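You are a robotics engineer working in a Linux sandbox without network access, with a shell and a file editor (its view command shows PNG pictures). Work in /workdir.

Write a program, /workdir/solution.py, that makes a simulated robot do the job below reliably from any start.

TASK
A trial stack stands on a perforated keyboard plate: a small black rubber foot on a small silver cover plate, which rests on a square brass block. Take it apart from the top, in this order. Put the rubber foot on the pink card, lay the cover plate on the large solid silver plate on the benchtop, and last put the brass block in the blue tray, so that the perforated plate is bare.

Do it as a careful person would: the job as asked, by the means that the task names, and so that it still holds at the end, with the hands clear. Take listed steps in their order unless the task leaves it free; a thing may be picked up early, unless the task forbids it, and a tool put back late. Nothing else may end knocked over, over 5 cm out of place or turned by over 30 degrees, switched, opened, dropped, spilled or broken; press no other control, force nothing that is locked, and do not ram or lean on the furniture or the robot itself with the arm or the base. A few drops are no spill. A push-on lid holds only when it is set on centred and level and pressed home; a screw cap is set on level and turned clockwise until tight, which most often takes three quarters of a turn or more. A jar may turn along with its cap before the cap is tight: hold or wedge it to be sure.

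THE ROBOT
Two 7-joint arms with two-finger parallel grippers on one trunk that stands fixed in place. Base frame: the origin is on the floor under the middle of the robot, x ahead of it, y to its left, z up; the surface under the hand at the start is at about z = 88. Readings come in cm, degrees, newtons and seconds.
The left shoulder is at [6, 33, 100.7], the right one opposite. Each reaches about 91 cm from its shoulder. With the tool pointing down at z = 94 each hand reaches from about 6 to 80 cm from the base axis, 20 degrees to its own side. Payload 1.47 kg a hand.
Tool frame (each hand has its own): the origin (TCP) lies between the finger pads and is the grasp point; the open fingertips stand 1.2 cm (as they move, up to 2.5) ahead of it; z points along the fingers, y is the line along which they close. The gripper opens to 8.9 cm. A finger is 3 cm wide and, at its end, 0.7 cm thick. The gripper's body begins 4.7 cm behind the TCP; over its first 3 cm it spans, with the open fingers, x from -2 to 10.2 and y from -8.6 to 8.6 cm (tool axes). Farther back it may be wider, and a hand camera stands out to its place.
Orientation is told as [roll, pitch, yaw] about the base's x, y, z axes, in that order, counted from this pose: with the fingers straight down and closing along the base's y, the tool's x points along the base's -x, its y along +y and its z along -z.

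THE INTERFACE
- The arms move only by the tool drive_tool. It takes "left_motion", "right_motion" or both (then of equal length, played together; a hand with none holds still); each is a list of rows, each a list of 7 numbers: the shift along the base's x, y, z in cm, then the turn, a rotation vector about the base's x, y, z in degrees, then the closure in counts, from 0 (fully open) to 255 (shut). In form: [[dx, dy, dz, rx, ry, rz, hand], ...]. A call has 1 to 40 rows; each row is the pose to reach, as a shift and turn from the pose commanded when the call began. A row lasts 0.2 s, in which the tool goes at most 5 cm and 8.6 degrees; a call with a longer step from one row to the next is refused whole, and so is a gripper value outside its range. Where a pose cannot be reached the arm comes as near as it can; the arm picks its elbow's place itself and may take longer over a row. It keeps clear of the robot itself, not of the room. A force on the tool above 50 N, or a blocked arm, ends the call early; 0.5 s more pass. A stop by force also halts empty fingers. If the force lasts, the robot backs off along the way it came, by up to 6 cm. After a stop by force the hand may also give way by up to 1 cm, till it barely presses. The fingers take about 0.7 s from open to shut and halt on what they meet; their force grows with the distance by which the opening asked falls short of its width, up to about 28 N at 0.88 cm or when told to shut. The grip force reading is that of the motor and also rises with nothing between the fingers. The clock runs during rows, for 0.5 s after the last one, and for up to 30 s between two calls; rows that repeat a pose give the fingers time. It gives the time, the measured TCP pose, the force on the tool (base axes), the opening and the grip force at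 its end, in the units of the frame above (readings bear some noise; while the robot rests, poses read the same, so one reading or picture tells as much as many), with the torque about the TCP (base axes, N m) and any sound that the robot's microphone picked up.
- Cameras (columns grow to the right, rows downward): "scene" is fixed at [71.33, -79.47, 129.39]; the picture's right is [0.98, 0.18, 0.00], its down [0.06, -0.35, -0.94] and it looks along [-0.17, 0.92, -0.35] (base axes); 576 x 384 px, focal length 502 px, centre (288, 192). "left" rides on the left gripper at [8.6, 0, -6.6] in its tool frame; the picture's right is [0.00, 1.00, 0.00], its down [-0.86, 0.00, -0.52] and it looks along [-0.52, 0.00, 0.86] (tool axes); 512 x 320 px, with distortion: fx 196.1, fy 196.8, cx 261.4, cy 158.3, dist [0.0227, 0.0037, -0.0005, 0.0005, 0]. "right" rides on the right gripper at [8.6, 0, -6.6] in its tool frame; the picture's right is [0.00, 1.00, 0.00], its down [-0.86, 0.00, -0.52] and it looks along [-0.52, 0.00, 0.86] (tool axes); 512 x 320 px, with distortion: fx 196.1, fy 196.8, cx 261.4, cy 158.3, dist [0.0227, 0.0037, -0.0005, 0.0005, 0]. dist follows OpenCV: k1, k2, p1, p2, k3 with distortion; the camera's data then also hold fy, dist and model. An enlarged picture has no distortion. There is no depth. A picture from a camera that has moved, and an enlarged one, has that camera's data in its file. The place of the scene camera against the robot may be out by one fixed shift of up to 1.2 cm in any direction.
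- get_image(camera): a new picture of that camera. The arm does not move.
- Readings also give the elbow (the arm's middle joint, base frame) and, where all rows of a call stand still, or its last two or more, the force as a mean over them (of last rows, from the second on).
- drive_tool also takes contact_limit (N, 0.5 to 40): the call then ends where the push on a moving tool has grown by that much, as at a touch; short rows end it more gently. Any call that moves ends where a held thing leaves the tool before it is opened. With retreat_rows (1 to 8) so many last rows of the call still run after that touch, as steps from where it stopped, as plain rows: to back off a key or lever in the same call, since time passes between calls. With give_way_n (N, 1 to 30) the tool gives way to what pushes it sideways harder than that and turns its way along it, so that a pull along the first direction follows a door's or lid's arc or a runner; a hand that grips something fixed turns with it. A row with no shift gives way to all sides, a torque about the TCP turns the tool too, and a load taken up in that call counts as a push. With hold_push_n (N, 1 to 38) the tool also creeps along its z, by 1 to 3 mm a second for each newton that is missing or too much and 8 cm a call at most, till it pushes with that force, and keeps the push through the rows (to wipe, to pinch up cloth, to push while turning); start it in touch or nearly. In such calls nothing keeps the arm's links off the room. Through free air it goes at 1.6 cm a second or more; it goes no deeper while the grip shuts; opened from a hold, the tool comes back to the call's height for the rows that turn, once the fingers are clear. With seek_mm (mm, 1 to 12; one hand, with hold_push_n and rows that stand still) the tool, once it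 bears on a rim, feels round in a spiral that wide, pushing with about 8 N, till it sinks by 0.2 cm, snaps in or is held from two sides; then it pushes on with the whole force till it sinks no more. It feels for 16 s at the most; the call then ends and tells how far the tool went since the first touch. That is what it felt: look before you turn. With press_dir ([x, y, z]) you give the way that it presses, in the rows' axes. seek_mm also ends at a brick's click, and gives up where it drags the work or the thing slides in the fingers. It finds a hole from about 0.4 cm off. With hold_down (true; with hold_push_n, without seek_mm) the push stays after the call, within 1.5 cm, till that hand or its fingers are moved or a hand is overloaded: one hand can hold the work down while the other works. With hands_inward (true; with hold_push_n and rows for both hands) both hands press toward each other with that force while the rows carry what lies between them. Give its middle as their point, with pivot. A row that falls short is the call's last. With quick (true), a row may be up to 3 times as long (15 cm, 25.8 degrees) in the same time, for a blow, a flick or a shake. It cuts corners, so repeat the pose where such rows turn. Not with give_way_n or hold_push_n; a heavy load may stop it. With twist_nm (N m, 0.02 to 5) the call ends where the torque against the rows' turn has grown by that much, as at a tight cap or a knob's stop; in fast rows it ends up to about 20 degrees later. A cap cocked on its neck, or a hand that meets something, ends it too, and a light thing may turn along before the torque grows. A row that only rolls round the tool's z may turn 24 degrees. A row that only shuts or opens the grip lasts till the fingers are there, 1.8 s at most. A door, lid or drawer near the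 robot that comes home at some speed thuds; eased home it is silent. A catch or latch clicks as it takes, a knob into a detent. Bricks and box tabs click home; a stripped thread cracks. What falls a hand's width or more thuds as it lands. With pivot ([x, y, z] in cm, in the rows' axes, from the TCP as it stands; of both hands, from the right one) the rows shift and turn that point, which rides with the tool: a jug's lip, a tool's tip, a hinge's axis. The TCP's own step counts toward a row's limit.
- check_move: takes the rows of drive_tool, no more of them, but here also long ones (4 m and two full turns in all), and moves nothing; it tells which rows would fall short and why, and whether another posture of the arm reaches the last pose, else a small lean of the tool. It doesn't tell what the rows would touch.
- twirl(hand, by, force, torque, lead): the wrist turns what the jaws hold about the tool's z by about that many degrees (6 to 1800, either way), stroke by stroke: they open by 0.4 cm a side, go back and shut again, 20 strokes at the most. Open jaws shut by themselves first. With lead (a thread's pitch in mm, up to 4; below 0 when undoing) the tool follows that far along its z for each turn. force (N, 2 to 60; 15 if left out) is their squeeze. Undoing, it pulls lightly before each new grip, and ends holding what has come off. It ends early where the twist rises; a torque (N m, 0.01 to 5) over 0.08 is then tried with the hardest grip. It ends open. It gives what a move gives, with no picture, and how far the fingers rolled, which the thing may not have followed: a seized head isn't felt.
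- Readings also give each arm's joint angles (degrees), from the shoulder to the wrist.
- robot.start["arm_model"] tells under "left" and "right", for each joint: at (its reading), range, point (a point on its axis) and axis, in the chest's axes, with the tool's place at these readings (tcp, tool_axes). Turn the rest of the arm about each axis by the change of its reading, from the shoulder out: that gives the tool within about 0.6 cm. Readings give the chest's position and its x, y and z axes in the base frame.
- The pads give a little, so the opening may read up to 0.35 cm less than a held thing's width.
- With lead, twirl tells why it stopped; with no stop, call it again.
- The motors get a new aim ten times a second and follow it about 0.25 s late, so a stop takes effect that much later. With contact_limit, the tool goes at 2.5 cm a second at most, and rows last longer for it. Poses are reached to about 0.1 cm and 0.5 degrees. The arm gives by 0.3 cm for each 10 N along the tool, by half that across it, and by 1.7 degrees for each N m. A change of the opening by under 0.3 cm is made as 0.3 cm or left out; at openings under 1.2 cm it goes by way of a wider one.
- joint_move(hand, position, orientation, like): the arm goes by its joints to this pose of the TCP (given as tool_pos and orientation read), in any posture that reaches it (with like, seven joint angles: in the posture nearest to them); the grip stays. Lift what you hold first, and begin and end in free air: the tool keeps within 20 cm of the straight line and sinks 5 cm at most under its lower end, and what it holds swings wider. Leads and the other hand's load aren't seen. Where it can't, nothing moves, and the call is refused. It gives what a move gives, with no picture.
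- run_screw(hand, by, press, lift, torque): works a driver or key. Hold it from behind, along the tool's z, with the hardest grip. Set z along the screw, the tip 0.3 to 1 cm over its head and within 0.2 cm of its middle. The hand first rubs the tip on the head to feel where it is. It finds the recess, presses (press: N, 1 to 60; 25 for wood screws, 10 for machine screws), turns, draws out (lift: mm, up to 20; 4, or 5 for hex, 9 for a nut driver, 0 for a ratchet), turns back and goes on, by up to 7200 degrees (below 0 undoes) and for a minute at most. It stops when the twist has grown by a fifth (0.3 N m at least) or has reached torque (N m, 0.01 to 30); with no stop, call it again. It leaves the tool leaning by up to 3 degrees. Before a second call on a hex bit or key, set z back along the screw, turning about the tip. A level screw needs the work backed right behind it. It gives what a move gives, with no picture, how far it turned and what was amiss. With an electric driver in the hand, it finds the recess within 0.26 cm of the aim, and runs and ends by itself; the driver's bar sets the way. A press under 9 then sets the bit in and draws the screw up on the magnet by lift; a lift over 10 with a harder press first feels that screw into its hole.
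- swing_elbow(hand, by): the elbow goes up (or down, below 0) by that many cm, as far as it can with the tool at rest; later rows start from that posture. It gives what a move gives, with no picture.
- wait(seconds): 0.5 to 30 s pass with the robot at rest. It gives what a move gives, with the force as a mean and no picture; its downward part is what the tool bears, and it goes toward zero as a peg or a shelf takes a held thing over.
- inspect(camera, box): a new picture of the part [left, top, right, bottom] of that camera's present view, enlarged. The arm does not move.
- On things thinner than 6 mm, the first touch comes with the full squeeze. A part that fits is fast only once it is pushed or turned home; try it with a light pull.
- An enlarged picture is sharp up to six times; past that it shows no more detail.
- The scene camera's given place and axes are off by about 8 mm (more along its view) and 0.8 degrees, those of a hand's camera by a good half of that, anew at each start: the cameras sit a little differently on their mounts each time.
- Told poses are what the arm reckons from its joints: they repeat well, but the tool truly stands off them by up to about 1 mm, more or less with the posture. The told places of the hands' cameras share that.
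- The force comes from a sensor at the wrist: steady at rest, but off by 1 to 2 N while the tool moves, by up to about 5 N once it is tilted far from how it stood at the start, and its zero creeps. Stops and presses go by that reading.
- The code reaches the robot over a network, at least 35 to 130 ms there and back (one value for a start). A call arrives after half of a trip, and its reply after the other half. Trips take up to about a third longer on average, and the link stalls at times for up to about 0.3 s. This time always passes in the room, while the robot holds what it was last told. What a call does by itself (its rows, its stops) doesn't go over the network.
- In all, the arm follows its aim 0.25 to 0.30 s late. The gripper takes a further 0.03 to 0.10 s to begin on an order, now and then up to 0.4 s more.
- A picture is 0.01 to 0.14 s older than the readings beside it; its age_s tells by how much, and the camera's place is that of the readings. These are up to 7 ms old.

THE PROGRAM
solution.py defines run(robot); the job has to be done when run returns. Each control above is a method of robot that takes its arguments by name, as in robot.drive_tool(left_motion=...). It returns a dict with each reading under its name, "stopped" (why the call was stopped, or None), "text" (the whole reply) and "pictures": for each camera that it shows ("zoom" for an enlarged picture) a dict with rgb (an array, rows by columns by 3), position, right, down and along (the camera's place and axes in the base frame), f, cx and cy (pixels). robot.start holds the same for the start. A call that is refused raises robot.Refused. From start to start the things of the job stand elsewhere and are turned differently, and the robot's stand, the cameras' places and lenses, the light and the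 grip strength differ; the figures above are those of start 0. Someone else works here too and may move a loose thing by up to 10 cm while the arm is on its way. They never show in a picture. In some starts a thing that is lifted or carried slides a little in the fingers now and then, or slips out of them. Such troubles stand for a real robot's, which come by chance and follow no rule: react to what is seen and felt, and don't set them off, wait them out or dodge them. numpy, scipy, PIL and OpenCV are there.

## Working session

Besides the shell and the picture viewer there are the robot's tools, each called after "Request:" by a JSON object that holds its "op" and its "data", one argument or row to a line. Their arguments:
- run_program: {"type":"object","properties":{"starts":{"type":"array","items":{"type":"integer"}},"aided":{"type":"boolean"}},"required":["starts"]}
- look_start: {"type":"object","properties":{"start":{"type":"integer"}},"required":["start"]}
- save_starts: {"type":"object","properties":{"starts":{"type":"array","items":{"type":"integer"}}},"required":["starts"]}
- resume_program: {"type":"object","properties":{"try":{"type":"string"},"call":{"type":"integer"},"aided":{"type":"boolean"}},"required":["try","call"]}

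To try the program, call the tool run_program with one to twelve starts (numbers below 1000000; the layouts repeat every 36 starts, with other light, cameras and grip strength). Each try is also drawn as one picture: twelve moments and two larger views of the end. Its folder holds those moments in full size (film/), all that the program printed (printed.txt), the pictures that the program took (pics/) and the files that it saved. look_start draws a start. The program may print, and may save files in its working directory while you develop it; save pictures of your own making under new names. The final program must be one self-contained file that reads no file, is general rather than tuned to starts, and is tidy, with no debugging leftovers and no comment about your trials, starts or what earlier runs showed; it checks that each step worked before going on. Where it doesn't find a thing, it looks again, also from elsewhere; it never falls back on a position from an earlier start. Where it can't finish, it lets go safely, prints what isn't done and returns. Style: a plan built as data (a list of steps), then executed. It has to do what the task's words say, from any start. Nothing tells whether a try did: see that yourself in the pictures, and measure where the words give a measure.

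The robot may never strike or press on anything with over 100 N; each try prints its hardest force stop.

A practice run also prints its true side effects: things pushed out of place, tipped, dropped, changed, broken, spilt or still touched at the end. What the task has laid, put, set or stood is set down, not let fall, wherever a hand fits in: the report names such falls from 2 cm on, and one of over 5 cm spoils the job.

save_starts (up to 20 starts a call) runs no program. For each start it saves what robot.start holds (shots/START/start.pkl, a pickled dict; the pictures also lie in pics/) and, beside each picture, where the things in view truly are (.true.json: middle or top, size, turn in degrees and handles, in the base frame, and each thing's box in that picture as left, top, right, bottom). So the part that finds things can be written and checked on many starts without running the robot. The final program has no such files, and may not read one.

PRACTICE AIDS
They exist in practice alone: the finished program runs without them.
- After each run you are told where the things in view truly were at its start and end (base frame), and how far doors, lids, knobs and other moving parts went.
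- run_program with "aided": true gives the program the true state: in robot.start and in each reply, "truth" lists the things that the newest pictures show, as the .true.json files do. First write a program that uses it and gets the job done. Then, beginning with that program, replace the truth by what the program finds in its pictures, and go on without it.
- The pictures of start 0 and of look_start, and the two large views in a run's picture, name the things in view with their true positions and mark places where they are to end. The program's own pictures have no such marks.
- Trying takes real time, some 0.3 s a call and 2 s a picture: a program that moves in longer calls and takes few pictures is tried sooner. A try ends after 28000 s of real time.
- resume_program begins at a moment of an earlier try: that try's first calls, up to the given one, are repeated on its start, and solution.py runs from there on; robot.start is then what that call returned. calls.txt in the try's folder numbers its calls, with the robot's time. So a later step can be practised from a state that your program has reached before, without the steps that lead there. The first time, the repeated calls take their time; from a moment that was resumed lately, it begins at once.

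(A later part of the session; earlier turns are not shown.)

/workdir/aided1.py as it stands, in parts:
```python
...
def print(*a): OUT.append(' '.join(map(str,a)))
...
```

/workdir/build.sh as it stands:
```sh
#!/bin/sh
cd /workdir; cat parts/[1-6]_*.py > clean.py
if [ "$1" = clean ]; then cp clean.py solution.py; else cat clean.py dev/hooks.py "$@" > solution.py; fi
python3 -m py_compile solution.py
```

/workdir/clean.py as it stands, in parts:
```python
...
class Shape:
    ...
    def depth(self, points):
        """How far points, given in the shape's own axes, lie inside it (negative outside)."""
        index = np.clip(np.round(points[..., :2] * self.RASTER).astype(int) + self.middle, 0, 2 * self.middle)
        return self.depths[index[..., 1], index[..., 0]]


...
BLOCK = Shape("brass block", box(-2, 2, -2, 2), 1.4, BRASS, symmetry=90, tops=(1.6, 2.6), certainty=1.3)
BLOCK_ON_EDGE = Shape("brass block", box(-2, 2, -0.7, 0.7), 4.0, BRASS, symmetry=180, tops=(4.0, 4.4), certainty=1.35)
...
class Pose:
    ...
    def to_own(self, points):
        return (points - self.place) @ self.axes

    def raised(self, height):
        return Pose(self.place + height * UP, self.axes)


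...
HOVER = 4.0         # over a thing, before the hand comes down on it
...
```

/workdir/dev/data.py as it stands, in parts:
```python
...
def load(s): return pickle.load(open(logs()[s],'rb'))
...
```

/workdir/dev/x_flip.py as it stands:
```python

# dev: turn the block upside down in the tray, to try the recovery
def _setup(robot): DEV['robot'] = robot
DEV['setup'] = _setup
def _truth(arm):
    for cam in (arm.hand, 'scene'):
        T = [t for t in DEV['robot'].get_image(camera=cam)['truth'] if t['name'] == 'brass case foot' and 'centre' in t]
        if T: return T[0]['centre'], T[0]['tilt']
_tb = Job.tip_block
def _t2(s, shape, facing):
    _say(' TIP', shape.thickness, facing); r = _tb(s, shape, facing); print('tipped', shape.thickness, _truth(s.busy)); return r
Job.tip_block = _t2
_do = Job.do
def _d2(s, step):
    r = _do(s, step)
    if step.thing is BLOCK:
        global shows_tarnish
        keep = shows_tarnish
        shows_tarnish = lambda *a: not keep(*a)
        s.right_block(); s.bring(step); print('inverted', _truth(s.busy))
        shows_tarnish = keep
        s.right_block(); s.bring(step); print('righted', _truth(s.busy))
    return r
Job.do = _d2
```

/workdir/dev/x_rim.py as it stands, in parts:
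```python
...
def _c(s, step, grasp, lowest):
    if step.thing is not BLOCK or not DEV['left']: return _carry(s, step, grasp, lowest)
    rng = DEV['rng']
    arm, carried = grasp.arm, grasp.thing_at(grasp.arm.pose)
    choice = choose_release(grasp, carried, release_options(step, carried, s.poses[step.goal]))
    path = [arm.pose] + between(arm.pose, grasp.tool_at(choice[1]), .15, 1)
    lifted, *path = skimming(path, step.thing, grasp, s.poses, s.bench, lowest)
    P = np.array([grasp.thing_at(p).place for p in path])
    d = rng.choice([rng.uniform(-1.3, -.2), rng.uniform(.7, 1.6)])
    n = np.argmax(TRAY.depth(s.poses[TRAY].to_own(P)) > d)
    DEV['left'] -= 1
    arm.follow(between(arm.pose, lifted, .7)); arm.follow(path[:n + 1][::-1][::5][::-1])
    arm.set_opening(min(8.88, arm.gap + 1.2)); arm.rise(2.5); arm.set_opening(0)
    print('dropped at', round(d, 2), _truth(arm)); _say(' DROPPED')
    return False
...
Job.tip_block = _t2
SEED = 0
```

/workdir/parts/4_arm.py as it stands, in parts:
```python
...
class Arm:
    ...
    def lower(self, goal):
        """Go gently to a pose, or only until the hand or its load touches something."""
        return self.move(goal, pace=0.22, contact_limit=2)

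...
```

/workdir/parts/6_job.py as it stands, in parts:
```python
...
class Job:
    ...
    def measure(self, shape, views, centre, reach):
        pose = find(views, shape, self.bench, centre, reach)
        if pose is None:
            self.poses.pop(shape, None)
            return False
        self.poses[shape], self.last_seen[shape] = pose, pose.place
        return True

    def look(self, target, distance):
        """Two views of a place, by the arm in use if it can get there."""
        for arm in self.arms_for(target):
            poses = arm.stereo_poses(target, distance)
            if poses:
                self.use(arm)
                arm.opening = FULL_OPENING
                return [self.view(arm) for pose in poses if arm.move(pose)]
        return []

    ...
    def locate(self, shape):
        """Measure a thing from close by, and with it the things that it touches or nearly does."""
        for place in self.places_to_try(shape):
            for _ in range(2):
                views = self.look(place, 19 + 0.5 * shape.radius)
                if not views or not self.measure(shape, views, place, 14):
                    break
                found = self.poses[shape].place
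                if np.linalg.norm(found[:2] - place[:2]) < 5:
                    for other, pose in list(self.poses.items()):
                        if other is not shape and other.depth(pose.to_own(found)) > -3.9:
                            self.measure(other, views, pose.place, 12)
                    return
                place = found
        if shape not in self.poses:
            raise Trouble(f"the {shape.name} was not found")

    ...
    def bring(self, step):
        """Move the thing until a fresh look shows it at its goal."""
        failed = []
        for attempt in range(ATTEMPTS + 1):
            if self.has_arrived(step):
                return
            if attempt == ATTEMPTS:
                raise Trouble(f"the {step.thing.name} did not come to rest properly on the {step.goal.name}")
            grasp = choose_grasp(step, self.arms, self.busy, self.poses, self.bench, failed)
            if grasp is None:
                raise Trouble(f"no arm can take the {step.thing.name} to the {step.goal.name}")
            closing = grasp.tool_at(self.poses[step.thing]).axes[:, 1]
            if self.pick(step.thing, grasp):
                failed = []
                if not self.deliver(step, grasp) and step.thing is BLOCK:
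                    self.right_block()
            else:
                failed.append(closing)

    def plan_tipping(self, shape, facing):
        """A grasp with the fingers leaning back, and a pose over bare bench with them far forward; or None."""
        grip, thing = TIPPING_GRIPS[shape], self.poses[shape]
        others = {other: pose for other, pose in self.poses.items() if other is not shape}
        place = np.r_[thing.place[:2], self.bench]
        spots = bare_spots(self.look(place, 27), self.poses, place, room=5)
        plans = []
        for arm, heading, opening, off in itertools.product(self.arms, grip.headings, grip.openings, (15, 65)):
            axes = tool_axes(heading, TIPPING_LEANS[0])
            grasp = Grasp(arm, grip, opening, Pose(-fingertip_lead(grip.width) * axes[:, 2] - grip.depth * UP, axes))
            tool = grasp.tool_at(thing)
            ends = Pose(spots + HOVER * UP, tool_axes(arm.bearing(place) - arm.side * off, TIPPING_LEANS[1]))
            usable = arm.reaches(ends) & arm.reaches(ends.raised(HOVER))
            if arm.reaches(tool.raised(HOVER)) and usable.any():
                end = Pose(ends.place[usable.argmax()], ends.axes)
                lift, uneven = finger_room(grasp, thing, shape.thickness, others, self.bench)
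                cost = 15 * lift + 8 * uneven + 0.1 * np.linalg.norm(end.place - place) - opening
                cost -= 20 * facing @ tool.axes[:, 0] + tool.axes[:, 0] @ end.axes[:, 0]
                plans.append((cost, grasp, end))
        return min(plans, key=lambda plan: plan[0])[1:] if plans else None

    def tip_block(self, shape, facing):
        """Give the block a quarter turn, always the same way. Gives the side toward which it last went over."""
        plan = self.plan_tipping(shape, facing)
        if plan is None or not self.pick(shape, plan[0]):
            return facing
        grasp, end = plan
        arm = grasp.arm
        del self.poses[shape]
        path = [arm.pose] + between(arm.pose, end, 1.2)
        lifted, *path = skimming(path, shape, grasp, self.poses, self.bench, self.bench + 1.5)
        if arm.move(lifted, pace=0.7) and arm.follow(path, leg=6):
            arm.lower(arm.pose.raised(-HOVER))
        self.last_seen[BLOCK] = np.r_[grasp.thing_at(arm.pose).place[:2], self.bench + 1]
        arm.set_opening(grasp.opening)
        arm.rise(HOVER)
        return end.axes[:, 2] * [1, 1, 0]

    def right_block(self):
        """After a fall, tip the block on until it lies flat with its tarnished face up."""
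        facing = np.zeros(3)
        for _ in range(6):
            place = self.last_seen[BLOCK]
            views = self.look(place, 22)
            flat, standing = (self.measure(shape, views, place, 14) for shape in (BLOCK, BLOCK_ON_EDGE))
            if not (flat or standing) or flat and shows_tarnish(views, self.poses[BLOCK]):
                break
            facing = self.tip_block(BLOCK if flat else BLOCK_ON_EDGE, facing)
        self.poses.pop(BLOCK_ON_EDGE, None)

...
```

Request:
{"op": "run_program", "data": {
  "starts": [0,15,2,14],
  "aided": true
}}

```text
start 0: the program ran to its end; ended at 391 s after 257 calls; force stops 0; side effects: none; picture: runs/029_start0/film.png
truly, at the start (base frame, cm): rubber foot middle [71.5, 9.4, 90.4], turned -90.0 degrees; index card middle [53.5, 13.0, 88.0], turned -90.0 degrees; arrow key cover plate middle [71.5, 9.3, 89.9], turned -90.0 degrees; short base plate middle [80.7, -8.6, 88.1], turned -91.0 degrees; brass case foot middle [71.5, 9.2, 89.0], turned -90.0 degrees; finished parts tray top [47.7, -11.4, 88.3], turned -143.0 degrees; finished parts tray middle [47.7, -11.4, 89.0], turned -143.0 degrees; red test key middle [65.0, -33.6, 91.5], slid to -0.0 (shut 0.0, open 0.4); yellow test key middle [65.0, -36.0, 91.5], slid to -0.0 (shut 0.0, open 0.4); divider strip middle [75.0, 24.3, 88.1], turned -91.0 degrees; key tester middle [68.0, -38.0, 89.4], turned -90.0 degrees; number-pad switch plate middle [80.0, 9.4, 88.1], turned -89.0 degrees
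truly, at the end (base frame, cm): rubber foot middle [53.6, 13.0, 88.4], turned -88.0 degrees; index card middle [53.5, 13.0, 88.0], turned -90.0 degrees; arrow key cover plate middle [78.6, -8.6, 88.4], turned -30.0 degrees; short base plate middle [80.7, -8.6, 88.1], turned -91.0 degrees; brass case foot middle [47.8, -11.3, 89.1], turned -72.0 degrees; finished parts tray top [47.9, -11.4, 88.3], turned -143.0 degrees; yellow test key middle [65.0, -36.0, 91.5], slid to -0.0 (shut 0.0, open 0.4); red test key middle [65.0, -33.6, 91.5], slid to -0.0 (shut 0.0, open 0.4); key tester middle [68.0, -38.0, 89.4], turned -90.0 degrees
truly, parts that move: red test key slides from 0 (shut) to 4 (open) mm: -0 at the start, -0 to -0 on the way, -0 at the end; yellow test key slides from 0 (shut) to 4 (open) mm: -0 at the start, -0 to -0 on the way, -0 at the end; blue test key slides from 0 (shut) to 4 (open) mm: -0 at the start, -0 to -0 on the way, -0 at the end; green test key slides from 0 (shut) to 4 (open) mm: -0 at the start, -0 to -0 on the way, -0 at the end; key tester switch turns from 9 (shut) to -9 (open) degrees: 9 at the start, 9 to 9 on the way, 9 at the end
tipped 1.4 ([40.1, -1.6, 90.0], 90)
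tipped 4.0 None
inverted ([47.7, -11.3, 89.1], 180)
tipped 1.4 ([40.7, -1.3, 90.0], 90)
tipped 4.0 ([39.1, 8.4, 88.7], 0)
righted ([47.8, -11.3, 89.1], 0)
Done: rubber foot to the pink card.
Done: cover plate to the solid plate.
Done: brass block to the blue tray.
grasps 6 short 0 lost 0 slid 0 turns 0 blocked 0 elbow 109.49 none 6

start 15: the program ran to its end; ended at 468 s after 292 calls; force stops 0; side effects: done tray was pushed out of place; picture: runs/029_start15/film.png
truly, at the start (base frame, cm): rubber foot middle [61.5, 4.4, 90.4], turned -90.0 degrees; index card middle [43.5, 8.0, 88.0], turned -90.0 degrees; arrow key cover plate middle [61.5, 4.3, 89.9], turned -90.0 degrees; short base plate middle [70.7, -13.6, 88.1], turned -91.0 degrees; brass case foot middle [61.5, 4.2, 89.0], turned -90.0 degrees; finished parts tray top [30.5, 1.0, 88.3], turned 39.0 degrees; finished parts tray middle [30.5, 1.0, 89.0], turned 39.0 degrees; red test key middle [55.0, -38.6, 91.5], slid to -0.0 (shut 0.0, open 0.4); yellow test key middle [55.0, -41.0, 91.5], slid to -0.0 (shut 0.0, open 0.4); green test key middle [55.0, -43.4, 91.5], slid to -0.0 (shut 0.0, open 0.4); divider strip middle [65.0, 19.3, 88.1], turned -91.0 degrees; blue test key middle [55.0, -45.8, 91.5], slid to -0.0 (shut 0.0, open 0.4); key tester middle [58.0, -43.0, 89.4], turned -90.0 degrees; number-pad switch plate middle [70.0, 4.4, 88.1], turned -89.0 degrees
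truly, at the end (base frame, cm): rubber foot middle [43.6, 7.6, 88.4], turned -83.0 degrees; index card middle [43.5, 8.0, 88.0], turned -90.0 degrees; arrow key cover plate middle [70.8, -13.6, 88.4], turned -91.0 degrees; short base plate middle [70.7, -13.6, 88.1], turned -91.0 degrees; brass case foot middle [39.5, -17.8, 89.1], turned -133.0 degrees; finished parts tray top [39.5, -17.6, 88.3], turned 31.0 degrees; blue test key middle [55.0, -45.8, 91.5], slid to -0.0 (shut 0.0, open 0.4); green test key middle [55.0, -43.4, 91.5], slid to -0.0 (shut 0.0, open 0.4); yellow test key middle [55.0, -41.0, 91.5], slid to -0.0 (shut 0.0, open 0.4); red test key middle [55.0, -38.6, 91.5], slid to -0.0 (shut 0.0, open 0.4); red-stem key switch middle [54.7, -56.5, 89.2], turned -66.0 degrees; brown-stem key switch middle [54.7, -59.8, 89.2], turned -96.0 degrees; key tester switch middle [59.8, -47.4, 90.8], turned to 9.0 degrees (shut 9.0, open -9.0); key tester middle [58.0, -43.0, 89.4], turned -90.0 degrees; blue-stem key switch middle [54.6, -64.0, 89.2], turned -71.0 degrees; switch tray middle [56.5, -60.0, 88.9], turned -88.0 degrees
truly, parts that move: red test key slides from 0 (shut) to 4 (open) mm: -0 at the start, -0 to -0 on the way, -0 at the end; yellow test key slides from 0 (shut) to 4 (open) mm: -0 at the start, -0 to -0 on the way, -0 at the end; green test key slides from 0 (shut) to 4 (open) mm: -0 at the start, -0 to -0 on the way, -0 at the end; blue test key slides from 0 (shut) to 4 (open) mm: -0 at the start, -0 to -0 on the way, -0 at the end; key tester switch turns from 9 (shut) to -9 (open) degrees: 9 at the start, 9 to 9 on the way, 9 at the end; soldering heat dial turns from 0 (shut) to 180 (open) degrees: -0 at the start, -0 to -0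 on the way, -0 at the end
tipped 1.4 ([38.4, -6.7, 90.0], 90)
tipped 4.0 ([37.3, -9.8, 88.7], 180)
inverted ([30.6, 0.9, 89.1], 180)
tipped 1.4 ([37.1, -10.3, 90.4], 90)
tipped 4.0 ([39.4, -20.2, 89.9], 25)
righted ([39.5, -17.8, 89.1], 0)
Done: rubber foot to the pink card.
Done: cover plate to the solid plate.
Done: brass block to the blue tray.
grasps 7 short 0 lost 1 slid 0 turns 0 blocked 0 elbow 109.69 none 10

start 2: the program ran to its end; ended at 414 s after 275 calls; force stops 0; side effects: none; picture: runs/029_start2/film.png
truly, at the start (base frame, cm): rubber foot middle [76.5, 14.4, 90.4], turned -90.0 degrees; index card middle [58.5, 18.0, 88.0], turned -90.0 degrees; arrow key cover plate middle [76.5, 14.3, 89.9], turned -90.0 degrees; short base plate middle [85.7, -3.6, 88.1], turned -91.0 degrees; brass case foot middle [76.5, 14.2, 89.0], turned -90.0 degrees; finished parts tray top [49.8, -3.5, 88.3], turned -18.0 degrees; finished parts tray middle [49.8, -3.5, 89.0], turned -18.0 degrees; red test key middle [70.0, -28.6, 91.5], slid to -0.0 (shut 0.0, open 0.4)
truly, at the end (base frame, cm): rubber foot middle [58.6, 17.8, 88.4], turned -71.0 degrees; index card middle [58.6, 18.0, 88.0], turned -90.0 degrees; arrow key cover plate middle [83.5, -2.8, 88.4], turned -32.0 degrees; short base plate middle [85.7, -3.6, 88.1], turned -91.0 degrees; brass case foot middle [49.7, -3.8, 89.1], turned -91.0 degrees; finished parts tray top [49.8, -3.5, 88.3], turned -18.0 degrees
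truly, parts that move: red test key slides from 0 (shut) to 4 (open) mm: -0 at the start, -0 to -0 on the way, -0 at the end; blue test key slides from 0 (shut) to 4 (open) mm: -0 at the start, -0 to -0 on the way, -0 at the end; green test key slides from 0 (shut) to 4 (open) mm: -0 at the start, -0 to -0 on the way, -0 at the end; yellow test key slides from 0 (shut) to 4 (open) mm: -0 at the start, -0 to -0 on the way, -0 at the end; key tester switch turns from 9 (shut) to -9 (open) degrees: 9 at the start, 9 to 9 on the way, 9 at the end
tipped 1.4 ([45.6, -13.0, 90.0], 90)
tipped 4.0 None
inverted ([50.2, -3.8, 89.1], 180)
tipped 1.4 ([46.3, -12.5, 90.0], 90)
tipped 4.0 ([45.1, -17.2, 88.7], 0)
righted ([49.7, -3.8, 89.1], 0)
Done: rubber foot to the pink card.
Done: cover plate to the solid plate.
Done: brass block to the blue tray.
grasps 7 short 0 lost 1 slid 1 turns 0 blocked 0 elbow 107.2 none 6

start 14: the program ran to its end; ended at 383 s after 251 calls; force stops 0; side effects: none; picture: runs/029_start14/film.png
truly, at the start (base frame, cm): rubber foot middle [61.5, 4.4, 90.4], turned -90.0 degrees; index card middle [43.5, 8.0, 88.0], turned -90.0 degrees; arrow key cover plate middle [61.5, 4.3, 89.9], turned -90.0 degrees; short base plate middle [70.7, -13.5, 88.1], turned -91.0 degrees; brass case foot middle [61.5, 4.3, 89.0], turned -90.0 degrees; finished parts tray top [43.1, -27.0, 88.3], turned 147.0 degrees; finished parts tray middle [43.1, -27.0, 89.0], turned 147.0 degrees; red test key middle [55.0, -38.6, 91.5], slid to -0.0 (shut 0.0, open 0.4); yellow test key middle [55.0, -41.0, 91.5], slid to -0.0 (shut 0.0, open 0.4); green test key middle [55.0, -43.4, 91.5], slid to -0.0 (shut 0.0, open 0.4); divider strip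 middle [65.0, 19.3, 88.1], turned -91.0 degrees; number-pad switch plate middle [70.0, 4.4, 88.1], turned -89.0 degrees; blue test key middle [55.0, -45.8, 91.5], slid to -0.0 (shut 0.0, open 0.4); key tester middle [58.0, -43.0, 89.4], turned -90.0 degrees
truly, at the end (base frame, cm): rubber foot middle [43.6, 7.5, 88.4], turned -85.0 degrees; index card middle [43.5, 8.0, 88.0], turned -90.0 degrees; arrow key cover plate middle [70.8, -13.5, 88.4], turned -91.0 degrees; short base plate middle [70.7, -13.5, 88.1], turned -91.0 degrees; brass case foot middle [43.2, -26.9, 89.1], turned -119.0 degrees; finished parts tray top [43.3, -27.0, 88.3], turned 147.0 degrees; blue test key middle [55.0, -45.8, 91.5], slid to -0.0 (shut 0.0, open 0.4); green test key middle [55.0, -43.4, 91.5], slid to -0.0 (shut 0.0, open 0.4); yellow test key middle [55.0, -41.0, 91.5], slid to -0.0 (shut 0.0, open 0.4); red test key middle [55.0, -38.6, 91.5], slid to -0.0 (shut 0.0, open 0.4); red-stem key switch middle [54.7, -56.5, 89.2], turned -66.0 degrees; brown-stem key switch middle [54.7, -59.7, 89.2], turned -96.0 degrees; key tester switch middle [59.8, -47.4, 90.8], turned to 9.0 degrees (shut 9.0, open -9.0); key tester middle [58.0, -43.0, 89.4], turned -90.0 degrees; blue-stem key switch middle [54.6, -64.0, 89.2], turned -71.0 degrees; switch tray middle [56.5, -60.0, 88.9], turned -88.0 degrees
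truly, parts that move: red test key slides from 0 (shut) to 4 (open) mm: -0 at the start, -0 to -0 on the way, -0 at the end; yellow test key slides from 0 (shut) to 4 (open) mm: -0 at the start, -0 to -0 on the way, -0 at the end; green test key slides from 0 (shut) to 4 (open) mm: -0 at the start, -0 to -0 on the way, -0 at the end; blue test key slides from 0 (shut) to 4 (open) mm: -0 at the start, -0 to -0 on the way, -0 at the end; key tester switch turns from 9 (shut) to -9 (open) degrees: 9 at the start, 9 to 9 on the way, 9 at the end
tipped 1.4 ([37.1, -34.8, 90.0], 90)
tipped 4.0 ([36.2, -39.8, 88.7], 180)
inverted ([43.2, -27.0, 89.1], 180)
tipped 1.4 ([37.5, -35.2, 90.0], 90)
tipped 4.0 ([36.5, -40.2, 88.7], 0)
righted ([43.2, -26.9, 89.1], 0)
Done: rubber foot to the pink card.
Done: cover plate to the solid plate.
Done: brass block to the blue tray.
grasps 5 short 0 lost 0 slid 0 turns 0 blocked 0 elbow 105.32 none 7
```

```bash
cd /workdir && awk '/ TIP/{n++} n>=3 && n<=3' runs/029_start15/log.txt | cut -c1-200 | head -24; ls runs/029_start15/pics | tail -60 | tr '\n' ' '; grep -n "get_image" runs/029_start15/calls.txt | sed -n 50,75p | cut -c1-80
```

```text
 TIP 1.4 [0. 0. 0.]
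    r 276.3 1 [32.86, -6.38, 106.34] [32.5 11.5  0. ] F [-0.3, -0.1, -0.2] gap 8.83 0.0  E 126.39 j [-2, -38, 36, 130, 23, 71, -8] 
    r 278.1 4 [24.9, 5.94, 106.27] [32.3 12.   0. ] F [-0.5, -0.3, -0.2] gap 8.83 0.1  E 126.41 j [-3, -35, 54, 120, 26, 71, 10] 
    r 281.9 13 [34.08, -50.09, 114.05] [-24.8  10.1  -0.1] F [-0.2, -0.1, -0.3] gap 8.83 0.1  E 127.49 j [-22, -36, -6, 123, -3, 83, -3] 
    l 288.2 27 [30.13, 0.16, 95.29] [-121.   -15.1    0.2] F [0.2, 0.3, 0.5] gap 5.79 0.0  E 129.8 j [-52, 13, 116, 124, -25, 72, -45] 
  FIND brass block 1 [30.44  0.69 90.15] yaw 59.3 tilt 0.0 [0.88, 0.37, 0.36] [1.0, 0.36, 0.66]
    l 289.5 1 [30.19, 0.26, 93.87] [-121.1  -14.9   -0.4] F [0.2, 0.0, 0.7] gap 5.79 0.0  E 129.88 j [-51, 11, 114, 125, -24, 70, -46] 
    l 293.2 14 [30.13, 0.19, 90.96] [-120.9  -15.     0.2] F [0.4, 0.0, 0.5] gap 5.79 0.1 T E 130.0 j [-49, 7, 111, 129, -22, 64, -47] 
    l 294.2 1 [30.14, 0.17, 91.18] [-120.9  -15.     0.2] F [0.5, 0.3, 0.0] gap 5.79 0.0  E 130.0 j [-49, 8, 111, 128, -22, 64, -47] 
    l 295.7 1 [30.07, 0.12, 91.2] [-120.4  -15.     0.3] F [0.0, 0.3, 0.3] gap 4.0 28.1  E 130.0 j [-49, 7, 111, 128, -22, 64, -46] 
    l 297.0 2 [30.06, 0.11, 92.36] [-120.4  -15.     0.3] F [-0.2, 0.1, 1.0] gap 3.97 26.7  E 129.9 j [-49, 10, 112, 127, -24, 67, -45] 
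    l 299.1 6 [33.32, -3.0, 94.48] [-119.6   17.1   -0.1] F [0.5, 0.8, -1.8] gap 3.97 26.7  E 126.89 j [-51, 29, 103, 129, -16, 52, -58] 
    l 301.4 6 [36.47, -6.31, 93.06] [-118.1   49.     0.2] F [0.0, 0.7, -1.1] gap 3.97 25.9  E 117.7 j [-44, 54, 88, 130, -10, 37, -73] 
    l 302.9 3 [38.04, -7.79, 92.82] [-117.8   64.9   -0.3] F [0.3, 0.9, -1.2] gap 3.97 26.1  E 110.1 j [-42, 70, 84, 127, -8, 35, -82] 
    l 304.9 19 [38.15, -7.77, 91.94] [-118.   65.    0.] F [-0.5, 0.8, 0.6] gap 3.97 26.7 T E 109.69 j [-42, 71, 83, 127, -9, 34, -83] stopped in row 7 (left hand): the force on the tool changed by as
    l 306.4 1 [38.15, -7.77, 91.94] [-118.   65.    0.] F [-0.5, 0.6, 0.5] gap 5.76 0.0  E 109.69 j [-42, 71, 83, 127, -9, 34, -83] 
    l 308.3 5 [38.09, -7.78, 95.95] [-118.   65.    0.] F [-0.5, 1.0, 0.4] gap 5.79 0.0  E 111.21 j [-44, 69, 88, 126, -7, 37, -80] 
    l 312.9 18 [35.78, -0.41, 101.34] [-31.5  25.8   0. ] F [-0.2, 0.2, 0.6] gap 8.9 0.1  E 129.51 j [-105, 24, 158, 139, -28, 42, 39] 
    l 314.7 3 [29.49, -10.54, 101.33] [-31.6  26.2  -0. ] F [0.3, 0.2, 0.4] gap 8.9 0.0  E 130.29 j [-83, 13, 151, 128, -31, 45, 55] 
  FIND brass block 2 None [0.38, 0.28, 0.19] [0.47, 0.48, 0.3]
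  FIND brass block 2 [ 37.14 -10.23  92.58] yaw 150.7 tilt 0.0 [0.84, 0.4, 0.31] [0.93, 0.42, 0.43]
245_left.json 245_left.png 247_left.json 247_left.png 249_left.json 249_left.png 252_right.json 252_right.png 254_right.json 254_right.png 256_right.json 256_right.png 265_right.json 265_right.png 267_right.json 267_right.png 269_right.json 269_right.png 277_right.json 277_right.png 279_right.json 279_right.png 286_right.json 286_right.png 288_right.json 288_right.png 290_right.json 290_right.png 292_right.json 292_right.png 294_right.json 294_right.png 296_right.json 296_right.png 298_right.json 298_right.png 300_right.json 300_right.png 302_right.json 302_right.png 310_right.json 310_right.png 316_right.json 316_right.png 318_right.json 318_right.png 319_right.json 319_right.png 321_right.json 321_right.png 323_right.json 323_right.png 325_right.json 325_right.png 326_zoom.json 326_zoom.png 328_right.json 328_right.png 330_right.json 330_right.png 148:148 245.5 s get_image
150:150 248.4 s get_image
157:157 260.9 s get_image
162:162 270.3 s get_image
164:164 271.9 s get_image
165:165 272.2 s get_image
167:167 273.4 s get_image
169:169 275.1 s get_image
171:171 276.4 s get_image
173:173 278.3 s get_image
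176:176 288.4 s get_image
188:188 308.4 s get_image
190:190 313.1 s get_image
192:192 314.8 s get_image
194:194 316.4 s get_image
196:196 318.2 s get_image
198:198 322.9 s get_image
210:210 341.6 s get_image
212:212 346.1 s get_image
214:214 347.7 s get_image
217:217 354.6 s get_image
219:219 356.2 s get_image
221:221 359.2 s get_image
229:229 372.1 s get_image
231:231 373.7 s get_image
233:233 377.3 s get_image
```

```bash
cd /workdir && python3 - <<'E'
import cv2, glob, numpy as np
fs = [glob.glob(f'runs/029_start15/pics/{n}_*.png')[0] for n in (176, 188, 190, 192)]
ims = [cv2.imread(f) for f in fs]
cv2.imwrite('v/t15.png', np.vstack([np.hstack(ims[:2]), np.hstack(ims[2:])]))
E
```

```text
Traceback (most recent call last):
  File "<stdin>", line 2, in <module>
IndexError: list index out of range
```

View /workdir/v/t15.png

```text
The path /workdir/v/t15.png does not exist. Please provide a valid path.
```

```bash
cd /workdir && python3 - <<'E'
import cv2, glob, numpy as np, pickle
L = [e for e in pickle.load(open('runs/029_start15/log.pkl', 'rb')) if e['shape'] == 'brass block']
for i, e in enumerate(L): print(i, len(e['views']), e['pose'] and e['pose'][0].round(1), end=' | ')
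i = [k for k, e in enumerate(L) if e['pose'] and abs(e['pose'][0][2] - 90.15) < .02 and len(e['views']) == 1][-1]
ims = [L[i]['views'][0][0]['rgb'], L[i+1]['views'][0][0]['rgb']]
cv2.imwrite('v/t15.png', np.hstack(ims)[..., ::-1])
E
```

```text
0 2 [61.5  4.1 89.7] | 1 1 None | 2 2 [30.3  0.8 90.2] | 3 2 [30.3  0.8 90.2] | 4 2 None | 5 1 [30.3  1.1 90.2] | 6 2 None | 7 2 [38.4 -6.9 92.7] | 8 1 [38.5 -6.2 92.7] | 9 2 [37.2 -9.9 89.7] | 10 2 None | 11 2 [37.2 -9.9 89.6] | 12 1 [37.3 -9.8 89.6] | 13 2 [30.5  0.8 90.1] | 14 2 [30.5  0.8 90.2] | 15 2 None | 16 1 [30.4  0.7 90.2] | 17 2 None | 18 2 [ 37.1 -10.2  92.6] | 19 1 [ 37.1 -10.3  92.6] | 20 2 [ 39.3 -20.   91.1] | 21 2 None | 22 2 [ 39.5 -20.3  90.3] | 23 1 [ 39.2 -20.5  90.3] | 24 2 [ 38.8 -19.7  90.1] | 25 1 [ 38.8 -19.7  90.1] | 26 2 [30.4  1.  89.8] | 27 1 [30.5  1.2 89.8] | 28 2 [ 39.5 -17.9  90.1] | 
```

View /workdir/v/t15.png

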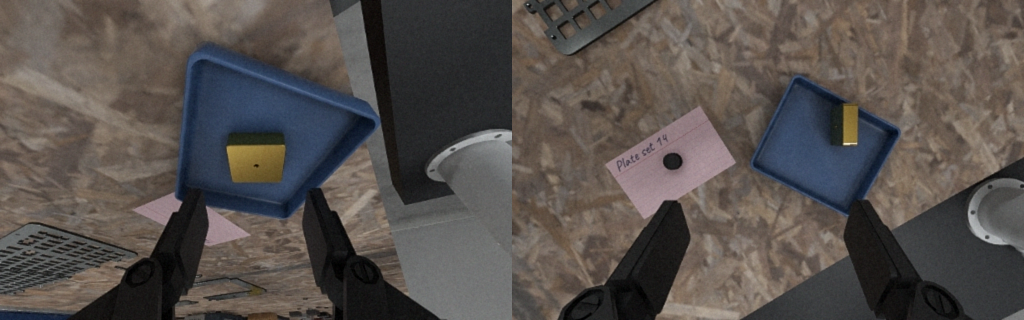

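```bash
cd /workdir && cat > dev/slide.py <<'E'
import glob, re, sys
out = {'brass': [], 'rubber': []}
for f in sorted(glob.glob('runs/01[0-9]*/log.txt') + glob.glob('runs/02*/log.txt')+ glob.glob('runs/03*/log.txt')):
    L = open(f).read().split('\n'); name = None; grip = None
    for l in L:
        if l.startswith(' GRASP'): name, grip = l.split()[1], None
        if l.startswith((' TIP', ' TURN', ' DROPPED')): name = None
        m = re.match(r'    [lr] \S+ (\d+) \[(.*?)\] \[(.*?)\] F \[(.*?)\] gap (\S+) (\S+) (T?)', l)
        if not m or name not in out: continue
        z, gap, sq = float(m[2].split(',')[2]), float(m[5]), float(m[6])
        if grip is None and sq > 3 and gap > 1.5: grip = z
        elif grip and m[7] and gap > 1.5: out[name].append((round(z - grip, 2), f.split('/')[1])); name = None
for k, v in out.items():
    v.sort(reverse=True); print(k, len(v), v[:14], v[len(v)//2])
E
python3 dev/slide.py
```

```text
brass 82 [(0.96, '017_start21'), (0.75, '027_start5'), (0.69, '028_start13'), (0.67, '016_start12'), (0.57, '024_start31'), (0.53, '029_start2'), (0.52, '029_start15'), (0.52, '017_start19'), (0.52, '010_start7'), (0.49, '027_start23'), (0.45, '017_start18'), (0.44, '029_start15'), (0.44, '029_start0'), (0.44, '028_start13')] (0.13, '026_start41')
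rubber 147 [(0.1, '023_start15'), (0.09, '025_start13'), (0.07, '023_start26'), (0.06, '022_start4'), (0.06, '021_start5'), (0.05, '023_start8'), (0.05, '022_start13'), (0.05, '021_start2'), (0.04, '026_start40'), (0.04, '025_start5'), (0.04, '022_start5'), (0.04, '022_start5'), (0.04, '021_start9'), (0.04, '021_start4')] (-1.59, '024_start32')
```

```bash
cd /workdir && python3 - <<'E'
def sub(f, a, b):
    s = open(f).read(); assert s.count(a) == 1, (f, a, s.count(a)); open(f, 'w').write(s.replace(a, b))
f = 'parts/6_job.py'
sub(f, '''    def look(self, target, distance):
''', '''    def measure_neighbours(self, shape, views):
        """Measure afresh the things that this one touches or nearly does: it may have shifted them."""
        place = self.poses[shape].place
        for other, pose in list(self.poses.items()):
            if other is not shape and other.depth(pose.to_own(place)) > -3.9:
                self.measure(other, views, pose.place, 12)

    def look(self, target, distance):
''')
sub(f, '''        """Measure a thing from close by, and with it the things that it touches or nearly does."""
''', '''        """Measure a thing from close by."""
''')
sub(f, '''                    for other, pose in list(self.poses.items()):
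                        if other is not shape and other.depth(pose.to_own(found)) > -3.9:
                            self.measure(other, views, pose.place, 12)
                    return
''', '''                    self.measure_neighbours(shape, views)
                    return
''')
sub(f, '''                    self.right_block()
''', '''                    self.right_block(step.headroom)
''')
sub(f, '''    def tip_block(self, shape, facing):''', '''    def tip_block(self, shape, facing, headroom):''')
sub(f, "self.bench, self.bench + 1.5)", "self.bench, self.bench + headroom)")
sub(f, "            arm.lower(arm.pose.raised(-HOVER))\n", "            arm.lower(arm.pose.raised(-headroom - 0.6))\n")
sub(f, '''    def right_block(self):''', '''    def right_block(self, headroom):''')
sub(f, '''            facing = self.tip_block(BLOCK if flat else BLOCK_ON_EDGE, facing)
''', '''            shape = BLOCK if flat else BLOCK_ON_EDGE
            self.measure_neighbours(shape, views)
            facing = self.tip_block(shape, facing, headroom)
''')
for f in ('dev/x_flip.py', 'dev/x_rim.py'):
    s = open(f).read().replace('shape, facing):', 'shape, facing, h):').replace('_tb(s, shape, facing)', '_tb(s, shape, facing, h)').replace('right_block()', 'right_block(3.5)')
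    open(f, 'w').write(s)
s = open('dev/x_rim.py').read().replace("rng.choice([rng.uniform(-1.3, -.2), rng.uniform(.7, 1.6)])", "rng.choice([rng.uniform(-.6, -.2), rng.uniform(.7, 1.3), rng.uniform(.7, 1.3)])").replace('SEED = 0', 'SEED = 1')
open('dev/x_rim.py', 'w').write(s)
E
./build.sh dev/x_rim.py
```

```text
(no output)
```

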